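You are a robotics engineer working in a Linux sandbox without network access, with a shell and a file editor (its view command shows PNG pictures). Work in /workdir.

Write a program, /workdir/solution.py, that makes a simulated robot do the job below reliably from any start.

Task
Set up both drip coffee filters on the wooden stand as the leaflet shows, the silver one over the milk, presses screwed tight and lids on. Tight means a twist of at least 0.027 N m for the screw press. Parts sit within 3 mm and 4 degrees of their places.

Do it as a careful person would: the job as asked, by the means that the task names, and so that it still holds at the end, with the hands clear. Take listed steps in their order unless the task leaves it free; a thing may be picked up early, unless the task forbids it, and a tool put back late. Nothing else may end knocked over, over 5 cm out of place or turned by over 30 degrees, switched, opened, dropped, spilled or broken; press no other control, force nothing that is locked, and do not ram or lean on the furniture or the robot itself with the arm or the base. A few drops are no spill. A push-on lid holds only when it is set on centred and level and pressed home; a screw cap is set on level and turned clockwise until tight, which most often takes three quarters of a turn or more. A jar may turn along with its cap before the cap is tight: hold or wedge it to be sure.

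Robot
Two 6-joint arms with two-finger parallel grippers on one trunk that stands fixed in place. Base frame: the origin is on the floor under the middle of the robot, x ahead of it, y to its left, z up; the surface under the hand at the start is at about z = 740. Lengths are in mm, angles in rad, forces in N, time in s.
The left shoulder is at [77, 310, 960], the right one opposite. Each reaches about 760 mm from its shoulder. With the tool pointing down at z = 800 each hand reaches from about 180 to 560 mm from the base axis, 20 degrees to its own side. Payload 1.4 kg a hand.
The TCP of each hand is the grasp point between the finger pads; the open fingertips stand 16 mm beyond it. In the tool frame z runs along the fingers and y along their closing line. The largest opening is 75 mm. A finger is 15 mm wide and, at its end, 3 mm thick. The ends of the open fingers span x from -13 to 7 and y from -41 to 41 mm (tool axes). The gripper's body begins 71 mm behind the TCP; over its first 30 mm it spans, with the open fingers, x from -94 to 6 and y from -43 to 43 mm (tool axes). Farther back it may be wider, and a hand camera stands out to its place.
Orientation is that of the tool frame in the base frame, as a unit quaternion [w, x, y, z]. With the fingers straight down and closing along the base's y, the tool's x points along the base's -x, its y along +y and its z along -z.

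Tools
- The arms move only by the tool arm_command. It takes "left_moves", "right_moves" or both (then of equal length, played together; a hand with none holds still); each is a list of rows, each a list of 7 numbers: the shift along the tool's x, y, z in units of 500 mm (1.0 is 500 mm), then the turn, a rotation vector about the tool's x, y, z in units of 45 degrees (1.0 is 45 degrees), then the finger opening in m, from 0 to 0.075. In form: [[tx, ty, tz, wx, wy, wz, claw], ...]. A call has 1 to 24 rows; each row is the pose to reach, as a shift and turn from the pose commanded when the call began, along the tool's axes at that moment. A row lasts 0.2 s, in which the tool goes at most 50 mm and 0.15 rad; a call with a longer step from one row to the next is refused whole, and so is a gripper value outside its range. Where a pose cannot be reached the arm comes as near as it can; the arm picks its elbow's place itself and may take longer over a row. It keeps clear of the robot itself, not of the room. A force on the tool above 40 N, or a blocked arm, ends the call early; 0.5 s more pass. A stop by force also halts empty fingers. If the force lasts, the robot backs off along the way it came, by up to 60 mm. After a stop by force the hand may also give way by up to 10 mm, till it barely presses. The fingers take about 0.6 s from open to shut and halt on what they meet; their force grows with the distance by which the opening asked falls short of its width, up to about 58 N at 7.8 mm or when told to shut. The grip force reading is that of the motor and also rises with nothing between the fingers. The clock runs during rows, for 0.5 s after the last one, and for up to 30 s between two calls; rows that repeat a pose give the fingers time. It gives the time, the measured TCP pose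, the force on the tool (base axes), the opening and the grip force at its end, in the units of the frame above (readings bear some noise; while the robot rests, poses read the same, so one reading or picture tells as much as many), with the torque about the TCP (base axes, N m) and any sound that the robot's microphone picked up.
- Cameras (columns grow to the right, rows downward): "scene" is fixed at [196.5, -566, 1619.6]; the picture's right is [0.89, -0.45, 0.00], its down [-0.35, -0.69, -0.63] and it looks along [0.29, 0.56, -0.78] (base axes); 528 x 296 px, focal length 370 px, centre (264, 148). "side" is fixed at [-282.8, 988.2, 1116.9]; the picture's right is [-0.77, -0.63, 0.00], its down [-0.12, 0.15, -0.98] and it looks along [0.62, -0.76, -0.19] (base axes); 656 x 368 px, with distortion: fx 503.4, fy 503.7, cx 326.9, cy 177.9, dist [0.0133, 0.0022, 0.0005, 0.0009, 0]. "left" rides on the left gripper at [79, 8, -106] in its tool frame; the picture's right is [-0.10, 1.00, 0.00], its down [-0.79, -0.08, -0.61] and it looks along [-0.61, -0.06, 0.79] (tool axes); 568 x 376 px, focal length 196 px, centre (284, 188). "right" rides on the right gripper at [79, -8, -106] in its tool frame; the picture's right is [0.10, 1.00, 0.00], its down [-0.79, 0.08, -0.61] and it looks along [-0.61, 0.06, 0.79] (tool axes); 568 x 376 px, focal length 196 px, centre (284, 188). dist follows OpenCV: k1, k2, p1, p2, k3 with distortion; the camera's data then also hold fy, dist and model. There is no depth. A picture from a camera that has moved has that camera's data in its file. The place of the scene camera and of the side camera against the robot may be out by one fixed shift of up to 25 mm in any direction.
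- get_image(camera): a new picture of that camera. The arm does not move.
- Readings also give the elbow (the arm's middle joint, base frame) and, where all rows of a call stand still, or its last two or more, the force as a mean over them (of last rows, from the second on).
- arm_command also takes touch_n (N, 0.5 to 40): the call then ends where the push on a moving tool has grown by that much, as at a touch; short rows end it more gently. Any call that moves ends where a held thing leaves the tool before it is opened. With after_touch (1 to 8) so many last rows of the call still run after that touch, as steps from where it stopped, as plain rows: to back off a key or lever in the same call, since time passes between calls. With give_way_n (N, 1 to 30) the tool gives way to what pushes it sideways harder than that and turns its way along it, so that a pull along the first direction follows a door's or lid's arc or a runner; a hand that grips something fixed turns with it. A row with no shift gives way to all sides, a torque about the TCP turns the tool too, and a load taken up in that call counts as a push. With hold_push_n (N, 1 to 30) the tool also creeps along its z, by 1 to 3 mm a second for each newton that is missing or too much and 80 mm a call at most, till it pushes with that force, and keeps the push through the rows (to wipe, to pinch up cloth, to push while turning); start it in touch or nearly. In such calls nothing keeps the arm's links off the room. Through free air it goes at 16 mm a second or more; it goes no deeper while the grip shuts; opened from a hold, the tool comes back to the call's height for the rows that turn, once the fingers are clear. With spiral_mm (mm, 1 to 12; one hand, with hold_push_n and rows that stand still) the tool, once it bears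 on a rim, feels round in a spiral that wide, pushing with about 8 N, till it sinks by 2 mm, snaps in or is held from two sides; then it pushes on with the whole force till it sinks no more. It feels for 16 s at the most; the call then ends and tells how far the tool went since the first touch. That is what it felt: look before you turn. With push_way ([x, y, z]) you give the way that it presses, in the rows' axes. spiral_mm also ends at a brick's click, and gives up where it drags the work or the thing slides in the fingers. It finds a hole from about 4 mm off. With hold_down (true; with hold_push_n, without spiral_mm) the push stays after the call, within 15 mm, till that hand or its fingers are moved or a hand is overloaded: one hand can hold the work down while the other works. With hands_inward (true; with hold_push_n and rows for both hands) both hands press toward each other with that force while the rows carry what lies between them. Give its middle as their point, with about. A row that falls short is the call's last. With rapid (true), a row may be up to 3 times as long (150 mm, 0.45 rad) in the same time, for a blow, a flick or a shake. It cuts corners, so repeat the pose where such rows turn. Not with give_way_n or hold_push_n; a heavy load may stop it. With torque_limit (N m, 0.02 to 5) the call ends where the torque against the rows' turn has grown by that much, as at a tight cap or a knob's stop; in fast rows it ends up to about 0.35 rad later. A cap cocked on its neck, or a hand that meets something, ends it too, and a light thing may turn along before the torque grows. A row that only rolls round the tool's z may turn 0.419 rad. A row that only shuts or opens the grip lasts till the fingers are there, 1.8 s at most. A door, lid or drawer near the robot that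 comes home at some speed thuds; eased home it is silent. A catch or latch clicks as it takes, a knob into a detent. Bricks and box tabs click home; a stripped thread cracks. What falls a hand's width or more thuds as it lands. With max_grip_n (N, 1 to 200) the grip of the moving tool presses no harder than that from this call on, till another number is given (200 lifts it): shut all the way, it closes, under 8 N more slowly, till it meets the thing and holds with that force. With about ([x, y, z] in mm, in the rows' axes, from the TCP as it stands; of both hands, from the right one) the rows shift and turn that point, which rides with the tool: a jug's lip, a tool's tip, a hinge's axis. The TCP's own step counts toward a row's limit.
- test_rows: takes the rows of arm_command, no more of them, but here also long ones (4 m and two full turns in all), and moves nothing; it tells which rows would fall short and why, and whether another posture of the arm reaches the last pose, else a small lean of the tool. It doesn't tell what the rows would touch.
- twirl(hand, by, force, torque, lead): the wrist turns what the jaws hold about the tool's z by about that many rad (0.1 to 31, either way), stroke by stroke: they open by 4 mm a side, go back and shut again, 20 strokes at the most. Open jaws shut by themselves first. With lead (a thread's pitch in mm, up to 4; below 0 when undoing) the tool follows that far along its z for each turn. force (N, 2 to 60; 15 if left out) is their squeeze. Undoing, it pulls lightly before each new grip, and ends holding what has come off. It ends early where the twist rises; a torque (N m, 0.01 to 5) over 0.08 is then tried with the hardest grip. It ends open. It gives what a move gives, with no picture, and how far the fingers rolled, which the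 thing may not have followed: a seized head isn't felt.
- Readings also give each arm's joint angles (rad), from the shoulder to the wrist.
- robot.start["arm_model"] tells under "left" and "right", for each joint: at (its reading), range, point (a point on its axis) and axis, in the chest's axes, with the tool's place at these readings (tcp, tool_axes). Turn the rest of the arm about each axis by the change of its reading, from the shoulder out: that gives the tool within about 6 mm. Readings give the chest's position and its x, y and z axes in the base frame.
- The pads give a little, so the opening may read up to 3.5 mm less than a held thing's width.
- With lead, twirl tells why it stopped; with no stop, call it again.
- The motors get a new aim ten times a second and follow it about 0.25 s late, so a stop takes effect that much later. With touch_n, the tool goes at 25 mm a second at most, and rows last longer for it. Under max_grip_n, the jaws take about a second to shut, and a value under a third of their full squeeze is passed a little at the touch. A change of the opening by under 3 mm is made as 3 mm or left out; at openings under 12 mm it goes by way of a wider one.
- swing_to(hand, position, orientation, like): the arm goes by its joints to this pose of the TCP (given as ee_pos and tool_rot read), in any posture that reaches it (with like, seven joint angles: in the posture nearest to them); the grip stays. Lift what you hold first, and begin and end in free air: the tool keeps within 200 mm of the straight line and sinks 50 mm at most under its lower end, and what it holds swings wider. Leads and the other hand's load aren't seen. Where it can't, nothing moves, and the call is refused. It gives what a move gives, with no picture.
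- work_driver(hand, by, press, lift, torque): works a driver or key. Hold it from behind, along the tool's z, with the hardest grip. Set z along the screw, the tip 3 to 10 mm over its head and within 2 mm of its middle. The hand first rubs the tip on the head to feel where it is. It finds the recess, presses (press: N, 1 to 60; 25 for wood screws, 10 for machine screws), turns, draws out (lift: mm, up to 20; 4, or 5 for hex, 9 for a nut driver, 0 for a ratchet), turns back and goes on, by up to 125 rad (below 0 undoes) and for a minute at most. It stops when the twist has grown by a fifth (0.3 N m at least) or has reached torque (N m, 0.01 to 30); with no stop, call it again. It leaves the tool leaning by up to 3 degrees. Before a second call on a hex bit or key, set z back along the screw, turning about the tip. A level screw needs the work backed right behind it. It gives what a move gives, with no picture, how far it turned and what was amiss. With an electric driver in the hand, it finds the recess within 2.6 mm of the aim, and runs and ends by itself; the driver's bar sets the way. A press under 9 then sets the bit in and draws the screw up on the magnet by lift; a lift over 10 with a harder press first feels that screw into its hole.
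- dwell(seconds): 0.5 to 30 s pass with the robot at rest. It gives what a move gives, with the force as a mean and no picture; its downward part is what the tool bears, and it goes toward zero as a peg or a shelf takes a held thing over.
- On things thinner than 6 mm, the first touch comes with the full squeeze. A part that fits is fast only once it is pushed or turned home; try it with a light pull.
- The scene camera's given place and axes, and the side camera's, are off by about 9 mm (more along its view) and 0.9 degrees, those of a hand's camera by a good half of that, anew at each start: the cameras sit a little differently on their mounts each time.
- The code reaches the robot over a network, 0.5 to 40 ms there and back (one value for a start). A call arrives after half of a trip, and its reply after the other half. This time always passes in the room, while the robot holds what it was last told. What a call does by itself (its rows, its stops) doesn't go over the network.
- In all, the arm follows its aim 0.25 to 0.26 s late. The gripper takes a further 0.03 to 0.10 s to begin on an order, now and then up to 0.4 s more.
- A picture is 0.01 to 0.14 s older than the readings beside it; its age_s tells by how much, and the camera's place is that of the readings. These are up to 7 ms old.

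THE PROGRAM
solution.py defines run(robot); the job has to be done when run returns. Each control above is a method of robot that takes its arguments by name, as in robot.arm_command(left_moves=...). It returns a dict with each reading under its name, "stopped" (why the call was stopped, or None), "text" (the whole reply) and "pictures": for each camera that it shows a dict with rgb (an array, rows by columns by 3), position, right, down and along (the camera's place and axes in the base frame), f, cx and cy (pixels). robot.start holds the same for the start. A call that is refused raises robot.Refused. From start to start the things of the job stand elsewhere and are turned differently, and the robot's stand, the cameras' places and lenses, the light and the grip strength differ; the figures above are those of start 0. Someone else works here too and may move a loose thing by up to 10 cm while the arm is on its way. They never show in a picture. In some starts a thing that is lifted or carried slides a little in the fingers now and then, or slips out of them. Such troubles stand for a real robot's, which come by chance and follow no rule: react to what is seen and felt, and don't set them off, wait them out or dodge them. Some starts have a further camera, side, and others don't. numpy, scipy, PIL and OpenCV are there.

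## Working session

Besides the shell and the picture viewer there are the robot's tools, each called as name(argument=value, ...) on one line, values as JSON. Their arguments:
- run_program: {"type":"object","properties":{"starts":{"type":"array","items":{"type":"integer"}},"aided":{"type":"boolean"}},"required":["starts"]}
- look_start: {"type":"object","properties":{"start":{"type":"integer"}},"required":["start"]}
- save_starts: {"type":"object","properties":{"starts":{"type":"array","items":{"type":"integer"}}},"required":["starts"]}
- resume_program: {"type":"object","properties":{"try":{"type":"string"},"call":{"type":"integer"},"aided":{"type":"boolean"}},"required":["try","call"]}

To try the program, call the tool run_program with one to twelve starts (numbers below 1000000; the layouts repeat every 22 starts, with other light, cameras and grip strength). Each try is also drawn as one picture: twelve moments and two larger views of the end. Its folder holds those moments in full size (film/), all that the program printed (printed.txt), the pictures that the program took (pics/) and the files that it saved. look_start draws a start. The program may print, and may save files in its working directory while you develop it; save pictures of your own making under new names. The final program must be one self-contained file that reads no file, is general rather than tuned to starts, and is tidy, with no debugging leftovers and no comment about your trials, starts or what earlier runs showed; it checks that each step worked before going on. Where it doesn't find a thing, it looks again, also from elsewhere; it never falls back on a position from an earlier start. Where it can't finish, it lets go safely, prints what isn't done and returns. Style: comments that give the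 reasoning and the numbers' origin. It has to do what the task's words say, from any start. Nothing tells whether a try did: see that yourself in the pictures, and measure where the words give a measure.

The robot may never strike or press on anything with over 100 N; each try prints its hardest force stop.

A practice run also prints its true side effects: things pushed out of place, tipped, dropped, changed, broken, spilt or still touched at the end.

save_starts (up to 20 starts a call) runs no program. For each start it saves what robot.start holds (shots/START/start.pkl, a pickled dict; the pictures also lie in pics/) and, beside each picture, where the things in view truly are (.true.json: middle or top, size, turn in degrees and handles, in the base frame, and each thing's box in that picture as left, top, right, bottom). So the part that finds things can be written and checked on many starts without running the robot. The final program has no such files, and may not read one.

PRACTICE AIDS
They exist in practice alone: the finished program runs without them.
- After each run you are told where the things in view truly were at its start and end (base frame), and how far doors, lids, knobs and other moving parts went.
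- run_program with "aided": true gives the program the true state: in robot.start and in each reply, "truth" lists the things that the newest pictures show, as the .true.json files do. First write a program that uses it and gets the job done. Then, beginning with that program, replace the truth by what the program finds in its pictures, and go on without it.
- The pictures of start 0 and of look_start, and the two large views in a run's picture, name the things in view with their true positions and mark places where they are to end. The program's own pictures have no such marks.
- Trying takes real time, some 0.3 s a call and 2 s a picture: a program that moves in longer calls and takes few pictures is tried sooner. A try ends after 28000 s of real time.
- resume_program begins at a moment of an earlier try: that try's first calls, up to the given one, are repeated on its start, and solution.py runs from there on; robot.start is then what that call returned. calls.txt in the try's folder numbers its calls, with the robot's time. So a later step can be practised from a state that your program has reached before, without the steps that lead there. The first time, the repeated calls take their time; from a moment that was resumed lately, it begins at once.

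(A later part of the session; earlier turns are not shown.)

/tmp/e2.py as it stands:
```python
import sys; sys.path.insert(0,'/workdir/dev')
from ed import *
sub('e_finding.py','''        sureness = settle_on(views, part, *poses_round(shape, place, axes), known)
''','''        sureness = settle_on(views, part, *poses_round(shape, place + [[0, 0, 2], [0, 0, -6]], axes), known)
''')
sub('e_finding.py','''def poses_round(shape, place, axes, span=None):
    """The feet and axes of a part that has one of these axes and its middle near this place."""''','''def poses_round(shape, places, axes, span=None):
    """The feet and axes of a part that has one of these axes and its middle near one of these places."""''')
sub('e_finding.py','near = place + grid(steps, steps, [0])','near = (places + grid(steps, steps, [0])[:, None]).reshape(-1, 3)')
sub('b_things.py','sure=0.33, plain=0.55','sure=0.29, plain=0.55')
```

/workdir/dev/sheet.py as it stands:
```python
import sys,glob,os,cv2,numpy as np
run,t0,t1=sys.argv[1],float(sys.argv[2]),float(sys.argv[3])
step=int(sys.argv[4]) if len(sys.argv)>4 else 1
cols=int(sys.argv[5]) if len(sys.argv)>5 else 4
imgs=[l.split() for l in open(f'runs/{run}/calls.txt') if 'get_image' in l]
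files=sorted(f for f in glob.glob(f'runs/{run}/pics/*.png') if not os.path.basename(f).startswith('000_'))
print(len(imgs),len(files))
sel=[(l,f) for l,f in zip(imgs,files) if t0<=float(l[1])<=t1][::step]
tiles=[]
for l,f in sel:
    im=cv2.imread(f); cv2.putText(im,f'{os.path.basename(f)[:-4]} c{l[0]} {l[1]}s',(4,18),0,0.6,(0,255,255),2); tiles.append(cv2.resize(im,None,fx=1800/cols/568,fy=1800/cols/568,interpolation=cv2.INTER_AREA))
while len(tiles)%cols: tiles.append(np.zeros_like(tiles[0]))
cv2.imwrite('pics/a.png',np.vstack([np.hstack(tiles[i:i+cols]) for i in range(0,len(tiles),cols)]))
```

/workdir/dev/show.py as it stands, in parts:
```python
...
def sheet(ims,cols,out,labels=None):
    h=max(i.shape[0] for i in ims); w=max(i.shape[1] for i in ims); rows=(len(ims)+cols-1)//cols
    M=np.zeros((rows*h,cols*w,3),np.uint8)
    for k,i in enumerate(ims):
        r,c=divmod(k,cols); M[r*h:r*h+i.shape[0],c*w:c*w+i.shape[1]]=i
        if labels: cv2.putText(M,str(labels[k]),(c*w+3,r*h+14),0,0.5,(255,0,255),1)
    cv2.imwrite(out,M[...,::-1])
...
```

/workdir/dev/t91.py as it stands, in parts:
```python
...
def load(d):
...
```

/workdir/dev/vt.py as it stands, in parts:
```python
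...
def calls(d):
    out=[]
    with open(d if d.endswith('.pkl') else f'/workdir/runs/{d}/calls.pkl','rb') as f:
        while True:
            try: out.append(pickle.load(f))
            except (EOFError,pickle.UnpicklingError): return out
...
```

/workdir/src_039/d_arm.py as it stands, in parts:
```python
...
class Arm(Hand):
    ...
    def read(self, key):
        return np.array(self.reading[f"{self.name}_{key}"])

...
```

View /workdir/pics/a.png

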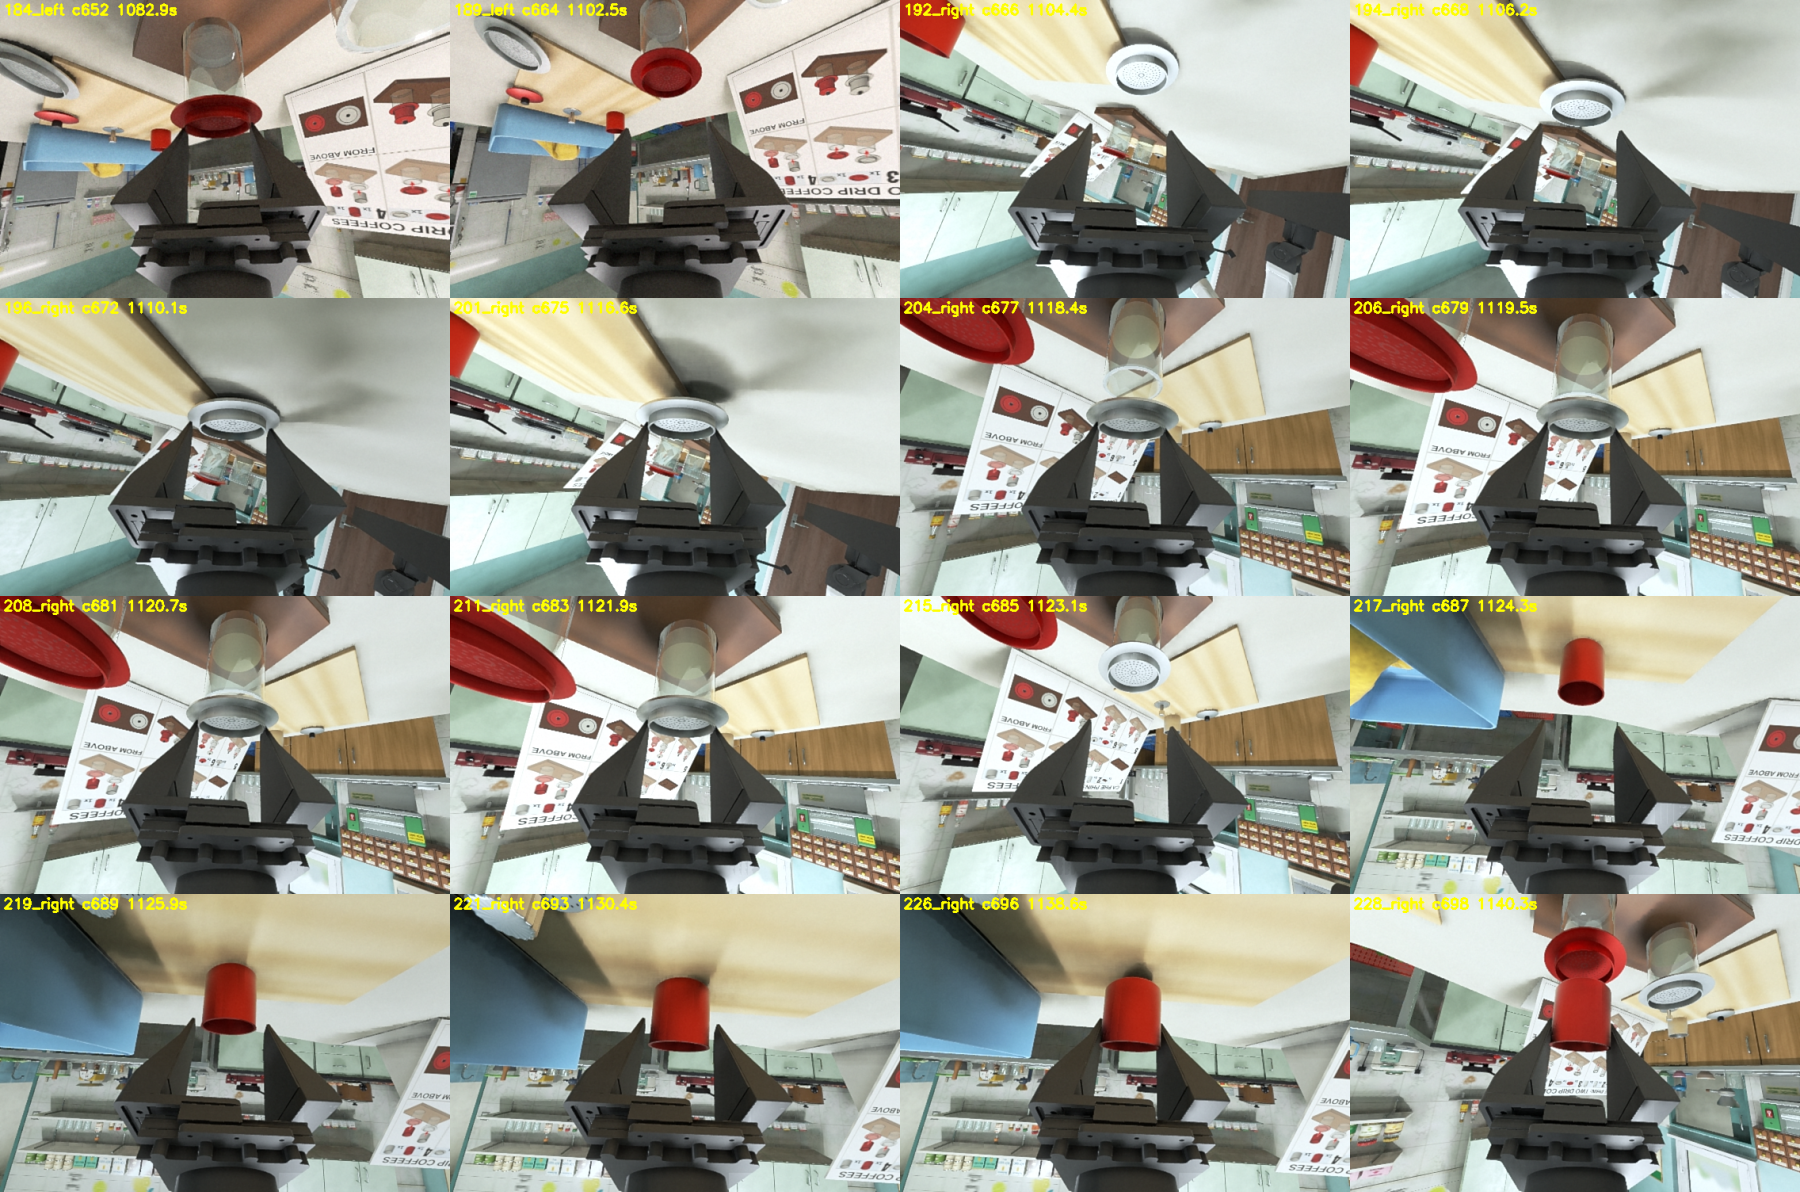

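```bash
cd /workdir; python3 - <<'E'
s=open('dev/sheet.py').read()
s=s.replace("print(len(imgs),len(files))","files.sort(key=lambda f:int(os.path.basename(f).split('_')[0]))")
open('dev/sheet.py','w').write(s)
E
python3 dev/sheet.py 039_start80 1060 1148
```

```text
(no output)
```

View /workdir/pics/a.png

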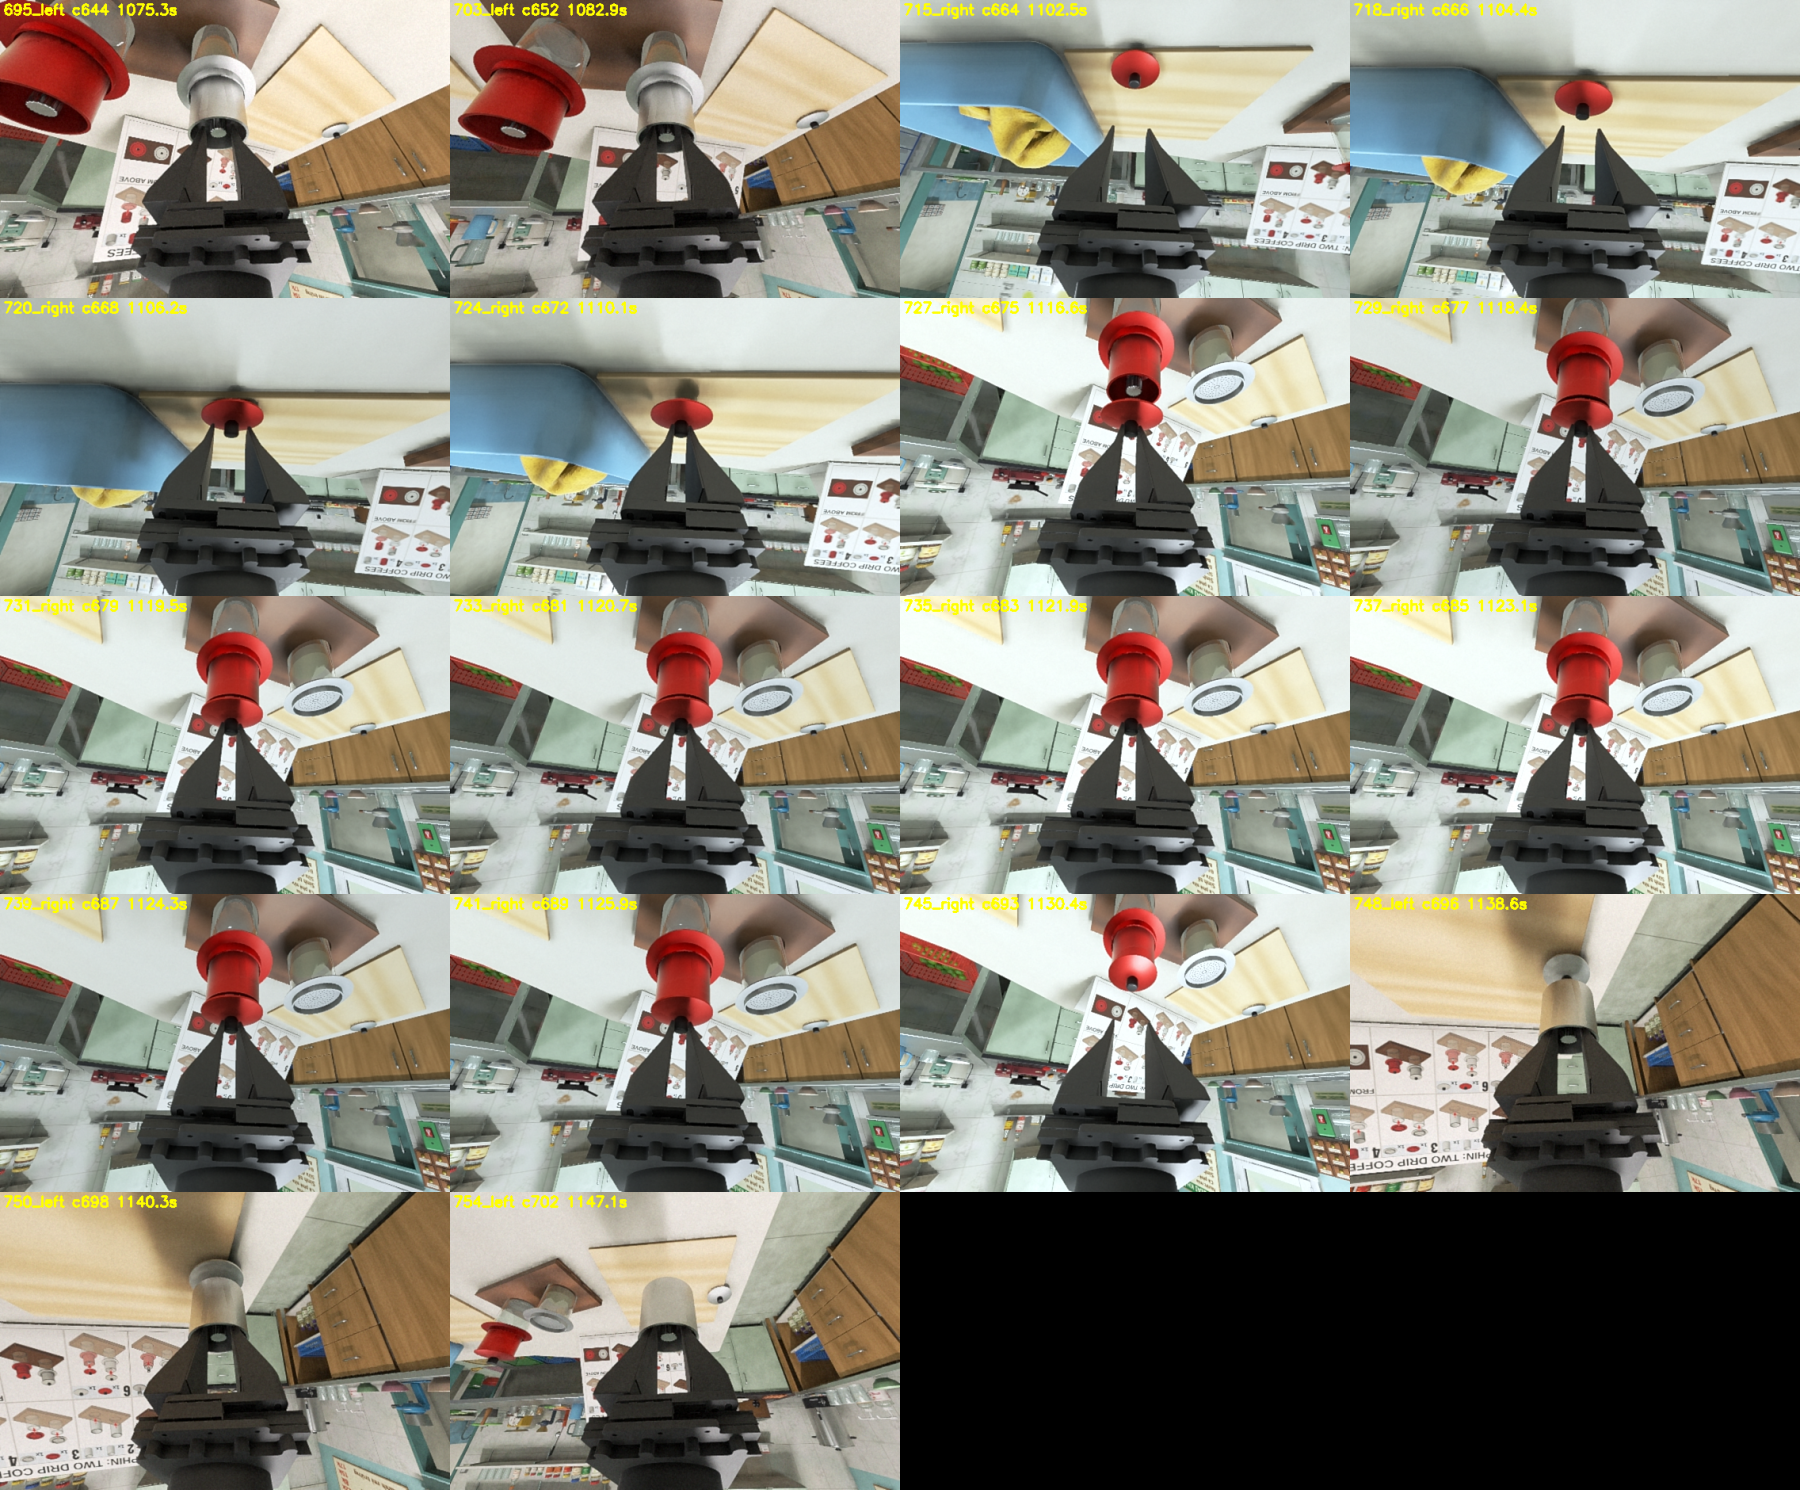

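```bash
cd /workdir; python3 - <<'E'
import cv2,numpy as np,glob,os,json
run='039_start80'
imgs=[l.split() for l in open(f'runs/{run}/calls.txt') if 'get_image' in l]
files=sorted((f for f in glob.glob(f'runs/{run}/pics/*.png') if not os.path.basename(f).startswith('000_')),key=lambda f:int(os.path.basename(f).split('_')[0]))
sel=[(l,f) for l,f in zip(imgs,files) if 760<=float(l[1])<=1090 or 1138<float(l[1])<1148]
tiles=[]
for l,f in sel:
    j=json.load(open(f[:-3]+'json')); print(l[0],l[1],os.path.basename(f),j['position'],j['along'])
sel=sel[-12:]
for l,f in sel:
    im=cv2.imread(f)[90:230,205:345]; im=cv2.resize(im,None,fx=3.2,fy=3.2,interpolation=cv2.INTER_CUBIC); cv2.putText(im,f'c{l[0]} {l[1]}s',(4,18),0,0.6,(0,255,255),2); tiles.append(im)
cv2.imwrite('pics/a.png',np.vstack([np.hstack(tiles[i:i+4]) for i in range(0,len(tiles),4)]))
E
```

```text
491 766.1 536_left.png [410.7, 32.9, 961.9] [0.767, 0.4026, -0.4995]
500 782.8 545_left.png [412.1, 30.7, 961.9] [0.7601, 0.4098, -0.5044]
509 800.4 555_left.png [409.2, 31.5, 960.2] [0.7654, 0.405, -0.5003]
518 818.2 564_left.png [408.8, 31.7, 960.7] [0.7681, 0.4018, -0.4985]
527 836.3 573_left.png [409.2, 31.5, 960.7] [0.7656, 0.4022, -0.5021]
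536 855.0 583_left.png [409.7, 30.6, 960.6] [0.7654, 0.4053, -0.4998]
545 873.0 592_left.png [410.0, 32.8, 961.3] [0.7671, 0.4018, -0.5002]
554 891.0 601_left.png [409.6, 31.6, 959.4] [0.7651, 0.4055, -0.5002]
563 909.7 611_left.png [410.2, 32.2, 959.7] [0.7648, 0.4042, -0.5018]
572 928.5 620_left.png [410.9, 30.6, 959.5] [0.7596, 0.4128, -0.5025]
581 945.9 630_left.png [409.8, 30.2, 959.2] [0.7667, 0.4019, -0.5008]
590 963.0 639_left.png [411.4, 29.4, 957.9] [0.7671, 0.4024, -0.4995]
599 982.7 648_left.png [410.7, 32.0, 959.7] [0.7615, 0.4031, -0.5077]
608 999.9 658_left.png [411.0, 29.9, 958.8] [0.7667, 0.4058, -0.4975]
617 1019.0 667_left.png [410.7, 32.2, 957.3] [0.7643, 0.4068, -0.5004]
626 1036.9 676_left.png [410.9, 30.2, 958.0] [0.763, 0.4081, -0.5012]
635 1056.0 686_left.png [410.2, 31.8, 956.6] [0.7632, 0.4072, -0.5017]
644 1075.3 695_left.png [411.5, 31.2, 958.1] [0.7656, 0.4027, -0.5017]
652 1082.9 703_left.png [401.7, 51.9, 957.0] [0.8188, 0.2627, -0.5105]
696 1138.6 748_left.png [413.4, 411.2, 902.5] [0.903, 0.121, -0.4123]
698 1140.3 750_left.png [435.0, 417.5, 863.2] [0.9296, 0.1236, -0.3471]
702 1147.1 754_left.png [284.6, 345.0, 1017.1] [0.8658, -0.1189, -0.4861]
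```

View /workdir/pics/a.png

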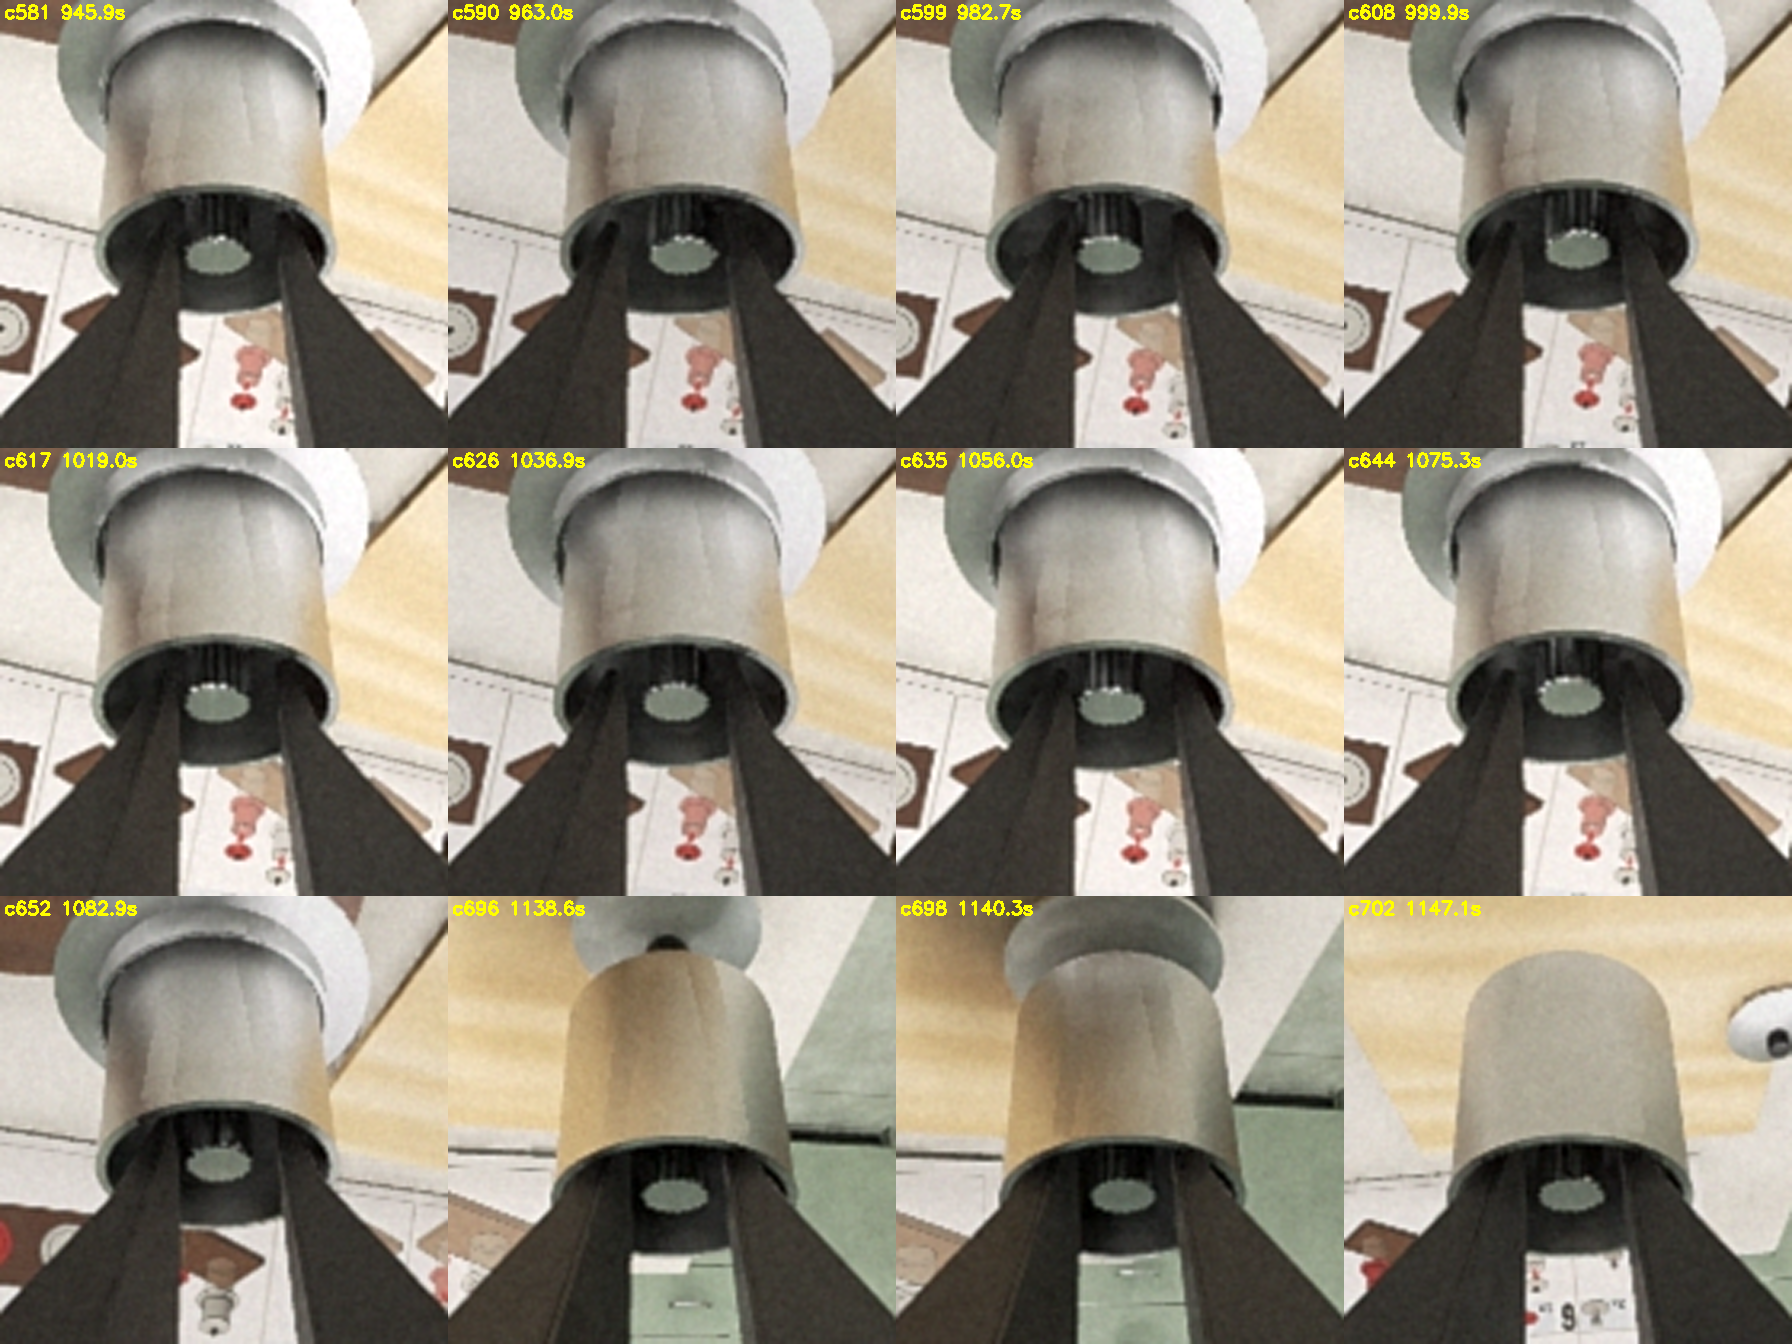

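```bash
cd /workdir; cat dev/hook.py | head -80; ls runs | tr '\n' ' '; f=$(ls -d runs/03[3-7]_start*/ | head -1); ls $f
```

```text
# ---- dev hook
import pickle, time, traceback
np.set_printoptions(precision=1, suppress=True, linewidth=200, legacy='1.25')
class Recorder:
    def __init__(s, robot):
        s._r = robot; s.start = robot.start; s.Refused = robot.Refused; s.f = open('calls.pkl', 'wb'); s.n = 0; s.truth = {}; s.t = 0; s.all = []
        pickle.dump(('start', {}, robot.start), s.f); s.note(robot.start)
    def note(s, r):
        s.t = r.get('time_s', s.t); s.seen = [t for t in r.get('truth', []) if 'size' in t]
        s.truth.update({(t['name'], 'press' in t['name'] and t['centre'][1] > 0): t for t in s.seen}); s.all = list(s.truth.values())
    def __getattr__(s, name):
        def call(**kw):
            r = getattr(s._r, name)(**kw); s.n += 1
            pickle.dump((name, kw, {k: (v[:1500] if k == 'text' else v) for k, v in r.items()}), s.f); s.f.flush(); s.note(r)
            return r
        return call

LOGF = open('log.txt', 'w'); G = {}; DATA = []
KEY = {'glass': ('glass of', 'tumbler'), 'saucer': ('silver filter saucer', 'red filter saucer'), 'chamber': ('silver filter chamber', 'red filter chamber'), 'press': ('screw press',) * 2, 'lid': ('silver filter lid', 'red filter lid')}
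def true_of(part, seen=None):
    seen = G['r'].seen if seen is None else seen
    if isinstance(part, Stand): c = [t for t in seen if 'stand' in t['name']]
    else: c = [t for t in seen if KEY[part.shape.name][part.side < 0] in t['name']]
    t = min(c, key=lambda t: norm(np.array(t['centre']) - part.position), default=None)
    return None if t is None or norm(np.array(t['centre']) - part.position) > 150 else t
def middle(part): return part.position + part.axis * part.shape.height / 2
def to_true(p): return G['turn'] @ (p - G['mine']) + G['true'] if 'turn' in G else p
def err(part):
    t = true_of(part)
    return '?' if t is None else '%s t%d/%d' % (to_true(middle(part)) - t['centre'], part.lean, t['tilt'])
def note(kind, *a):
    r = G['r']; o = a
    if kind == 'surveyed':
        J = G['job'] = a[0]; t = true_of(J.stand, r.all)
        if t:
            d = (t['yaw'] - np.degrees(np.arctan2(J.stand.turn[1, 0], J.stand.turn[0, 0])) + 90) % 180 - 90
            G.update(turn=rot(UP * np.radians(d)), mine=J.stand.position, true=np.array([*t['centre'][:2], TABLE])); r.seen = r.all
        o = [err(p) for p in J.parts] + [np.degrees(h.error.value[3:6]) for h in J.arms] + [h.mount_shift for h in J.arms] + [(b.position, b.half) for b in J.clutter[:1]]
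    if kind == 'sight': o = 'a%.2f' % a[1].agreement, err(a[1]), 'trim', a[0].trim * 1e3
    if kind == 'hold':
        foot, ax = a[0].hold; o = 'a%.2f' % a[1].agreement, 'pad(ahead,side,h)', (PAD - foot) @ stance(a[0].hold, np.zeros(3), UP, 0)[1].T, 'tilt %.1f %.1f' % (np.degrees(np.arctan2(-ax[0], -ax[2])), np.degrees(ax[1])), err(a[1])
    if kind in ('seat', 'seated', 'askew'):
        arm, part, way, seen = a; J = G['job']; t = true_of(part); u = true_of(part.below or J.stand); Y = rot(UP * np.arctan2(arm.pose[1][0, 1] * -1, arm.pose[1][1, 1]))
        mine = part.position - (part.below.position if part.below else J.stand.recess(part.side)); tw = None
        if t and u:
            c = np.array(u['centre'], float)
            if part.below is None:
                d = rot(UP * np.radians(u['yaw']))[:, 0] * 60; c = min(c + d, c - d, key=lambda p: norm(p[:2] - t['centre'][:2]))
            tw = (np.array(t['centre']) - c) * [1, 1, 0] @ Y + UP * (t['foot_top_z'][0] - J.seat(part)[2])
        o = 'rel', mine * [1, 1, 0] @ Y - UP * way[2], 'true', tw, 't%.1f/%s' % (part.lean, t and t['tilt']), 'a', ' '.join('%.2f' % s.agreement for s in seen), 'trim', arm.trim * 1e3, 'F', arm.read('contact_force')
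        DATA.append(dict(kind=kind, n=r.n, shape=part.shape.name, side=part.side, arm=arm.name, mine=mine @ Y, way=way @ Y, true=tw, tilt=np.degrees(np.arccos(-arm.pose[1][2, 2]))))
    if kind in ('press', 'stroke'):
        arm, press = a[:2]; J = G['job']; t = true_of(press); u = true_of(press.below); o = []
        if kind == 'press':
            o = ['a%.2f/%.2f' % (press.agreement, press.below.agreement), 'sunk %.1f' % (J.seat(press)[2] - press.position[2])]
            if t and u: o += ['true %.0f' % (u['centre'][2] + 11.5 - t['centre'][2]), 'rel', (t['yaw'] - u['yaw']) % 360, 'ch', u['yaw'], u['centre'], u['tilt']]
        else: o = [a[2], 'Tz', arm.read('wrist_torque')[2], 'F', arm.read('contact_force'), 'w', arm.read('grip_width')]
    if kind == 'centre':
        lid, ways = a; u = true_of(G['job'].stand, r.all); tw = []
        for p in (lid, lid.below):
            t = true_of(p)
            if t:
                c = np.array(u['centre'], float); d = rot(UP * np.radians(u['yaw']))[:, 0] * 60; tw.append((t['centre'] - min(c + d, c - d, key=lambda p: norm(p[:2] - t['centre'][:2])))[:2])
        o = lid.side, 'lid', -ways[0, :2], 'ch', -ways[1, :2], 'max %.1f' % norm(ways).max(), 'true', *tw, 'a%.2f/%.2f' % (lid.agreement, lid.below.agreement)
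        DATA.append(dict(kind=kind, n=r.n, side=lid.side, mine=-ways[:, :2], true=tw))
    print('%d %.0fs %s' % (r.n, r.t, kind), *o, file=LOGF, flush=True)
def begin(robot):
    G['r'] = robot = Recorder(robot); return robot
def finish():
    pickle.dump(DATA, open('data.pkl', 'wb'))
SNAP = open('snaps.pkl', 'wb')
def dump_state(J):
    th = lambda t: dict(position=t.position, turn=t.turn, **{k: getattr(t, k) for k in ('seated', 'tight', 'may_be_seated', 'half', 'top') if hasattr(t, k)})
    return dict(stand=th(J.stand), parts=[th(p) for p in J.parts], clutter=[th(c) for c in J.clutter], gauge={k: G[k] for k in ('turn', 'mine', 'true') if k in G},
                arms=[dict(value=a.error.value.copy(), held=a.held and J.parts.index(a.held), **{k: copy.deepcopy(getattr(a, k)) for k in ('mount_shift', 'play', 'trim', 'hold', 'grasp', 'droop', 'opening')}) for a in J.arms])
def snapped(name):
    old = getattr(Job, name)
    def new(J, arm, *a, **k):
003_start1 004_start0 005_start0 005_start13 005_start5 005_start9 006_start0 007_start0 008_start0 009_start0 010_start0 011_start0 012_start0 013_start0 014_start0 015_start0 015_start1 015_start2 015_start3 016_start0 016_start1 016_start10 016_start2 016_start3 016_start4 016_start5 016_start6 016_start7 016_start8 016_start9 017_start0 018_start12 018_start13 018_start14 019_start1 019_start12 019_start13 019_start14 020_start13 020_start2 020_start3 021_start13 022_start13 023_start13 024_start0 024_start13 024_start2 024_start3 025_start22 025_start23 025_start24 025_start25 025_start26 025_start27 025_start28 025_start29 025_start30 025_start31 026_start32 026_start33 026_start34 026_start35 026_start36 026_start37 026_start38 026_start39 026_start40 026_start43 027_start34 027_start38 027_start41 027_start42 027_start44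 027_start45 027_start46 027_start47 027_start48 027_start49 028_start50 028_start51 028_start52 028_start53 028_start54 028_start55 028_start56 028_start57 028_start58 028_start59 029_start0 029_start1 029_start2 029_start3 029_start4 029_start5 029_start6 029_start7 030_start0 031_start60 031_start61 031_start62 031_start63 031_start64 031_start65 031_start66 031_start67 031_start68 031_start69 032_start0 032_start1 032_start13 032_start3 032_start7 032_start9 033_start0 033_start1 033_start12 033_start3 033_start4 033_start6 033_start65 033_start7 033_start9 034_start70 034_start71 034_start72 034_start73 034_start74 034_start75 034_start76 034_start77 034_start78 034_start79 036_start53 036_start58 036_start70 036_start73 036_start76 036_start77 036_start78 037_start24 037_start26 037_start29 037_start32 037_start34 037_start36 037_start38 037_start41 038_start0 038_start13 038_start2 038_start5 038_start7 038_start9 039_start80 039_start81 039_start82 039_start83 039_start84 039_start85 039_start86 039_start87 039_start88 039_start89 calls.pkl
calls.txt
data.pkl
film
film.png
log.txt
pics
printed.txt
snaps.pkl
solution.py
```

```bash
cd /workdir; python3 dev/sheet.py 039_start87 68 175 1 5
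```

```text
(no output)
```

View /workdir/pics/a.png

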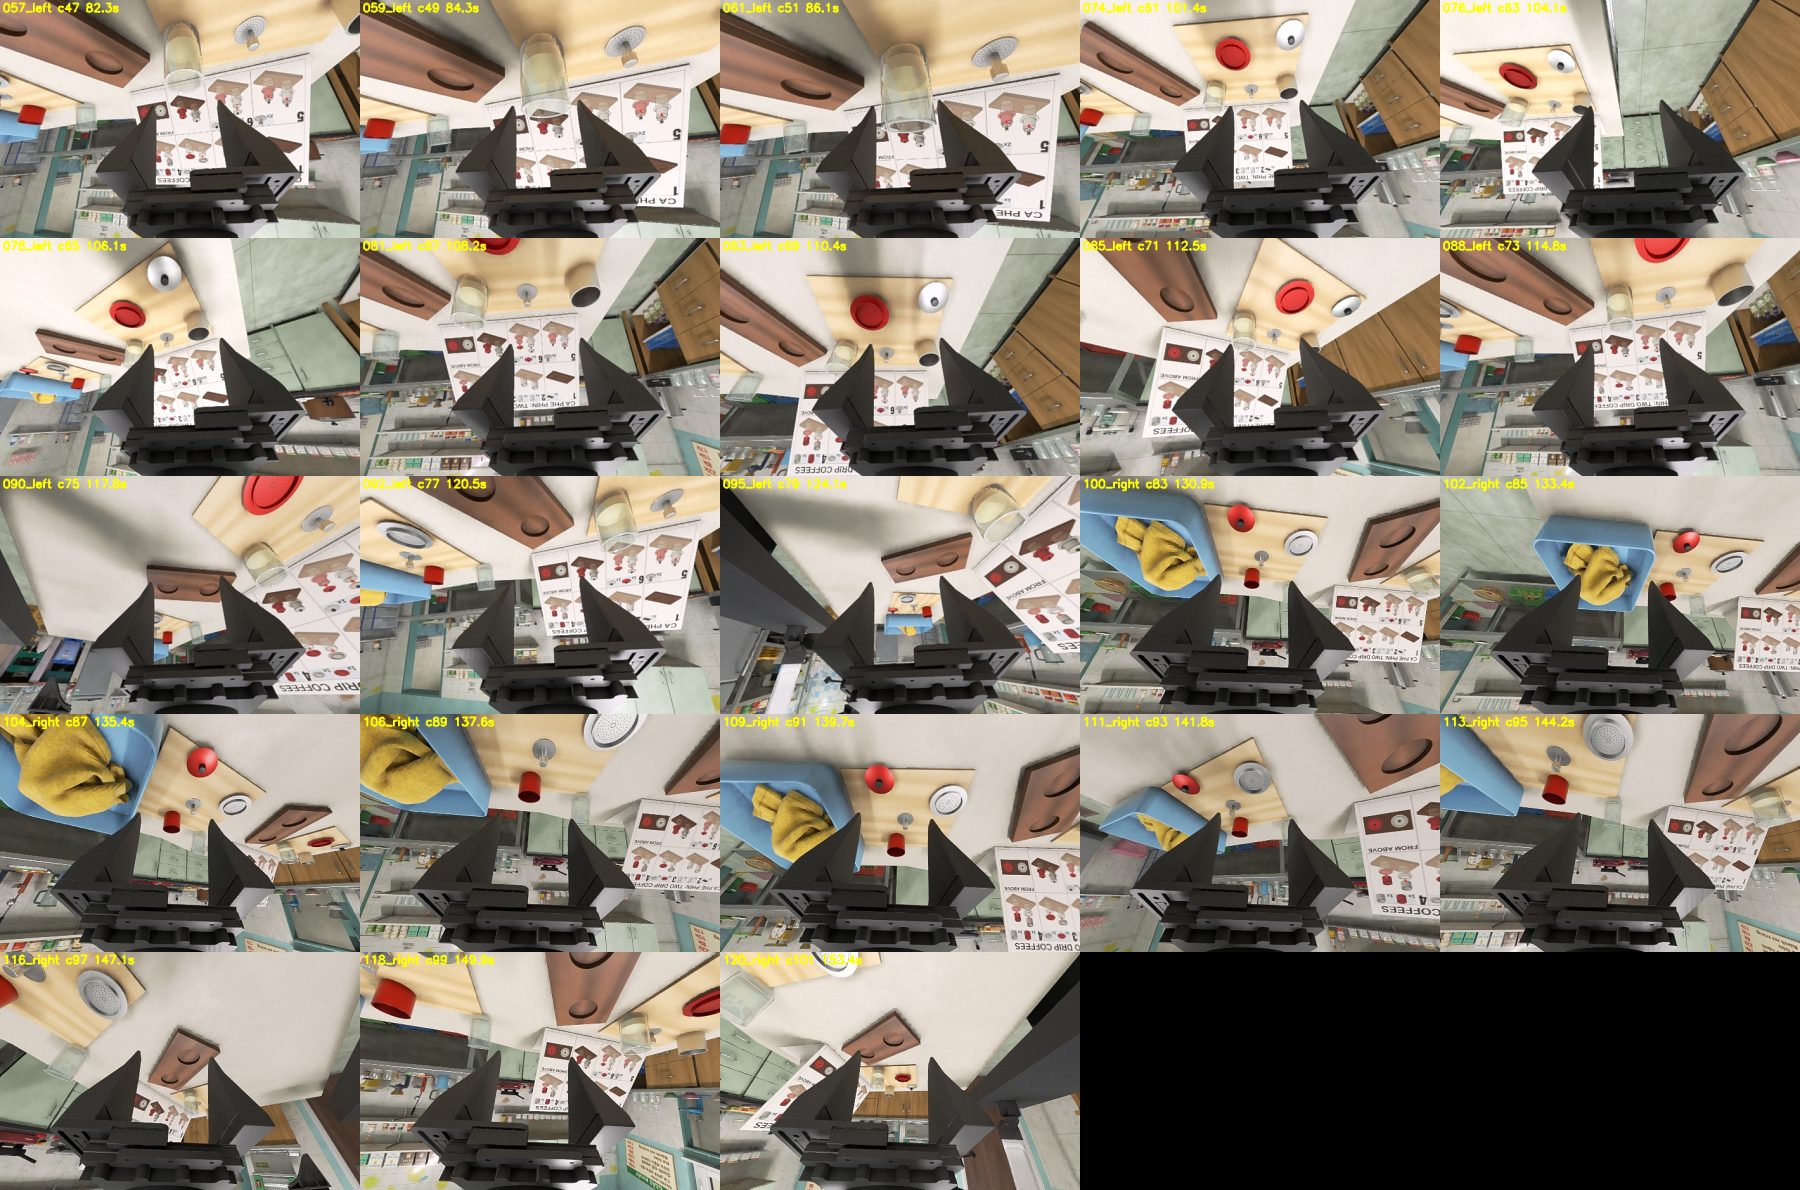

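```bash
cd /workdir; cat dev/sv.py; echo -----; cat dev/t71.py; echo -----; cat dev/t61.py; echo ----; cat dev/e2.py; cat dev/build.sh; tail -25 dev/hook.py; ls shots | tr '\n' ' '
```

```text
"""first survey of a recorded run, from its pictures alone"""
import sys,pickle,glob,os; sys.path.insert(0,'/workdir/dev')
import replay,numpy as np,vt,cv2
def first_survey(run,patch=None):
    m=replay.load(hooks=('hook.py',)); m._dump=lambda *a:None
    if patch: patch(m)
    n=[int(l.split()[0]) for l in open(f'/workdir/runs/{run}/log.txt') if ' surveyed' in l][0]
    C=[]
    with open(f'/workdir/runs/{run}/calls.pkl','rb') as f:
        for i in range(n+1): C.append(pickle.load(f))
    class R:
        start=C[0][2]; n=0; t=0; Refused=KeyError
    T={}
    for c in C: T.update({(t['name'],'press' in t['name'] and t['centre'][1]>0):t for t in c[2].get('truth',[]) if 'size' in t})
    R.all=R.seen=list(T.values()); m.G['r']=R; J=m.Job(R)
    P=[(k['camera'],r['pictures'][k['camera']]) for nm,k,r in C if nm=='get_image']
    rounds=[[]]
    for i,p in enumerate(P):
        if i and p[0]=='left' and P[i-1][0]=='right': rounds.append([])
        rounds[-1].append(p)
    def look_round(shift):
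        if not rounds: return []
        pics=rounds.pop(0); views=[]
        for arm in J.arms:
            own=[m.View(arm,p,75.) for c,p in pics if c==arm.name]
            if not arm.mount_shift.any(): own.insert(0,m.View(arm,R.start['pictures'][arm.name],75.)); m.fit_camera_mount(own)
            views+=own
        J.views=getattr(J,'views',[])+views
        return views
    J.look_round=look_round; J.survey(); return m,J,R.all
-----
"""a later survey (calls a..b) of a recorded run: finds against truth"""
import sys,time; sys.path.insert(0,'/workdir/dev')
from sv import *
def later_views(run,a,b):
    m,J,T=first_survey(run); P=[];T={}
    with open(f'/workdir/runs/{run}/calls.pkl','rb') as f:
        for i in range(b+1):
            c=pickle.load(f)
            if i>a and c[0]=='get_image':
                P.append((c[1]['camera'],c[2]['pictures'][c[1]['camera']])); T.update({(t['name'],'press' in t['name'] and t['centre'][1]>0):t for t in c[2].get('truth',[]) if 'size' in t})
    rounds=[[]]
    for i,(c,p) in enumerate(P):
        if i and c=='left' and P[i-1][0]=='right': rounds.append([])
        arm=J.arms[c=='right']; arm.play=arm.play*0; rounds[-1].append(m.View(arm,p,75.))
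    for r in rounds: J.find_stand(r,[])
    return m,J,rounds,list(T.values())
if __name__=='__main__':
    m,J,rounds,T=later_views('033_start12',110,155); known=[J.stand]+[q for q in J.parts if q.kind in (m.SAUCER,m.LID,m.CHAMBER)]
    V=[v for v in rounds[0] if v.hand.side<0]
    for sh,ax in ((m.GLASS,m.LEANS),(m.GLASS,m.LYING)):
        print(sorted([(round(s,2),m.to_true(q.middle).round(),round(q.lean),round(sv,2)) for s,q,sv in m.candidates(V,sh,ax,J.stand,known,J.clutter)],key=lambda e:-e[0])[:4])
    p=J.parts[1]; s,q,_=max(m.candidates(V,m.GLASS,m.LEANS,J.stand,known,J.clutter),key=lambda e:e[0]); p.put(q.position,q.turn); print(J.plan(p)); print(open('log.txt').read()[-400:])
-----
"""first surveys of recorded runs with the fallen search on: errors, and the best false find of each kind"""
import sys,time; sys.path.insert(0,'/workdir/dev')
from sv import *
for run in sys.argv[2:]:
    S=[]; t0=time.process_time()
    def patch(m):
        old=m.candidates; fp=m.find_parts
        def cand(views,shape,axes,*a):
            o=list(old(views,shape,axes,*a)); S.extend((s,p,axes is not m.LEANS or shape is m.UPTURNED) for s,p,sv in o); return o
        m.candidates=cand; m.find_parts=lambda *a:fp(*a[:-1],sys.argv[1]=='1')
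    try: m,J,T=first_survey(run,patch)
    except Exception as e: print(run,repr(e)); continue
    def off(p):
        c=[t for t in T if any(k in t['name'] for k in m.KEY[p.shape.name])]
        return min([m.norm(m.to_true(p.middle)-t['centre']) for t in c]+[999])
    bad=[(p.name,round(off(p)),round(p.lean),p.shape is m.UPTURNED) for p in J.parts for t in [m.true_of(p,T)] if not p.found or t is None or off(p)>7 or abs(p.lean-t['tilt'])>5 or p.shape is m.UPTURNED]
    o=[]
    for k in m.LEVELS:
        f=[max([s for s,p,fl in S if p.shape.name==k.name and fl==w and off(p)>45]+[0]) for w in (0,1)]
        tr=min(max([s for s,p,fl in S if p.shape.name==k.name and not fl and m.norm(p.middle-q.middle)<12]+[0]) for q in J.parts if q.kind is k)
        o.append('%s %d/%d/%d'%(k.name[0],100*tr,100*f[0],100*f[1]))
    print(run[1:3],run[-2:],*o,'%ds'%(time.process_time()-t0),*bad,flush=True)
----
_run=run
def run(robot):
    robot=begin(robot); t0=time.process_time()
    try: _run(robot)
    except Exception as e:
        note('FAIL',traceback.format_exc()); print(repr(e))
    note('END cpu',round(time.process_time()-t0)); finish()
#!/bin/bash
# usage: build.sh [hook files...]
cd /workdir; cat src/[a-y]_*.py "$@" > solution.py; python -m py_compile solution.py && wc -l solution.py
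        DATA.append(dict(kind=kind, n=r.n, side=lid.side, mine=-ways[:, :2], true=tw))
    print('%d %.0fs %s' % (r.n, r.t, kind), *o, file=LOGF, flush=True)
def begin(robot):
    G['r'] = robot = Recorder(robot); return robot
def finish():
    pickle.dump(DATA, open('data.pkl', 'wb'))
SNAP = open('snaps.pkl', 'wb')
def dump_state(J):
    th = lambda t: dict(position=t.position, turn=t.turn, **{k: getattr(t, k) for k in ('seated', 'tight', 'may_be_seated', 'half', 'top') if hasattr(t, k)})
    return dict(stand=th(J.stand), parts=[th(p) for p in J.parts], clutter=[th(c) for c in J.clutter], gauge={k: G[k] for k in ('turn', 'mine', 'true') if k in G},
                arms=[dict(value=a.error.value.copy(), held=a.held and J.parts.index(a.held), **{k: copy.deepcopy(getattr(a, k)) for k in ('mount_shift', 'play', 'trim', 'hold', 'grasp', 'droop', 'opening')}) for a in J.arms])
def snapped(name):
    old = getattr(Job, name)
    def new(J, arm, *a, **k):
        if name != 'sight' or not a[1]:
            _dump((name, G['r'].n + 1, J.arms.index(arm), J.parts.index(a[0]) if a else None, dump_state(J)), SNAP); SNAP.flush()
        return old(J, arm, *a, **k)
    setattr(Job, name, new)
_dump = pickle.dump
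for _n in ('sight', 'sight_seat', 'sits_right', 'sight_press'): snapped(_n)
_ms = Job.measure_stack
def _measure(J, lid):
    _dump(('measure_stack', G['r'].n + 1, 0, J.parts.index(lid), dump_state(J)), SNAP); SNAP.flush()
    return _ms(J, lid)
Job.measure_stack = _measure
0 1 10 11 12 13 14 15 16 17 18 19 2 20 21 22 23 24 25 26 27 28 29 3 30 31 32 33 34 35 36 37 38 39 4 5 6 7 70 77 8 9 
```

save_starts(starts=[80,87])

```text
shots/80: start.pkl, pics/000_scene.true.json, pics/000_right.true.json, pics/000_left.true.json, pics/000_side.true.json
shots/87: start.pkl, pics/000_scene.true.json, pics/000_right.true.json, pics/000_left.true.json, pics/000_side.true.json
```

```bash
cd /workdir; python3 dev/sheet.py 039_start87 215 360 2 5; awk '$2>150 && $2<360' runs/039_start87/calls.txt | tr '\n' ';' | sed 's/ s arm_command/A/g; s/ s get_image/I/g'
```

```text
100 153.4A;101 153.4I;102 157.2A;103 191.3A;104 191.3I;105 193.3A;106 193.3I;107 195.0A;108 195.1I;109 195.8A;110 197.3A;111 199.1A;112 199.1I;113 204.6A;114 206.1A;115 206.1I;116 208.3A;117 209.0A;118 210.0A;119 212.7A;120 219.2A;121 222.6A;122 222.6I;123 224.5A;124 224.5I;125 226.3A;126 226.3I;127 227.1A;128 228.6A;129 230.3A;130 230.3I;131 233.9A;132 233.9I;133 235.9A;134 235.9I;135 237.0A;136 237.1I;137 238.2A;138 238.2I;139 239.4A;140 239.4I;141 240.6A;142 240.6I;143 241.8A;144 241.8I;145 243.9A;146 243.9I;147 244.7A;148 245.6A;149 248.4A;150 248.4I;151 254.1A;152 254.8 s swing_to;153 257.1A;154 257.1I;155 259.7A;156 259.7I;157 261.6A;158 261.6I;159 263.8A;160 263.8I;161 265.7A;162 265.7I;163 267.9A;164 267.9I;165 270.2A;166 270.2I;167 273.1A;168 273.2I;169 275.9A;170 275.9I;171 279.4A;172 279.4I;173 283.2A;174 283.9 s swing_to;175 286.2A;176 286.3I;177 288.8A;178 288.8I;179 290.7A;180 290.8I;181 292.9A;182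 292.9I;183 295.0A;184 295.0I;185 297.2A;186 297.2I;187 299.5A;188 299.5I;189 302.4A;190 302.5I;191 305.2A;192 305.2I;193 308.8A;194 308.8I;195 312.5A;196 316.8A;197 316.8I;198 348.8A;199 348.8I;200 350.7A;201 350.7I;202 352.5A;203 352.5I;204 353.3A;205 354.8A;206 356.5A;207 356.5I;
```

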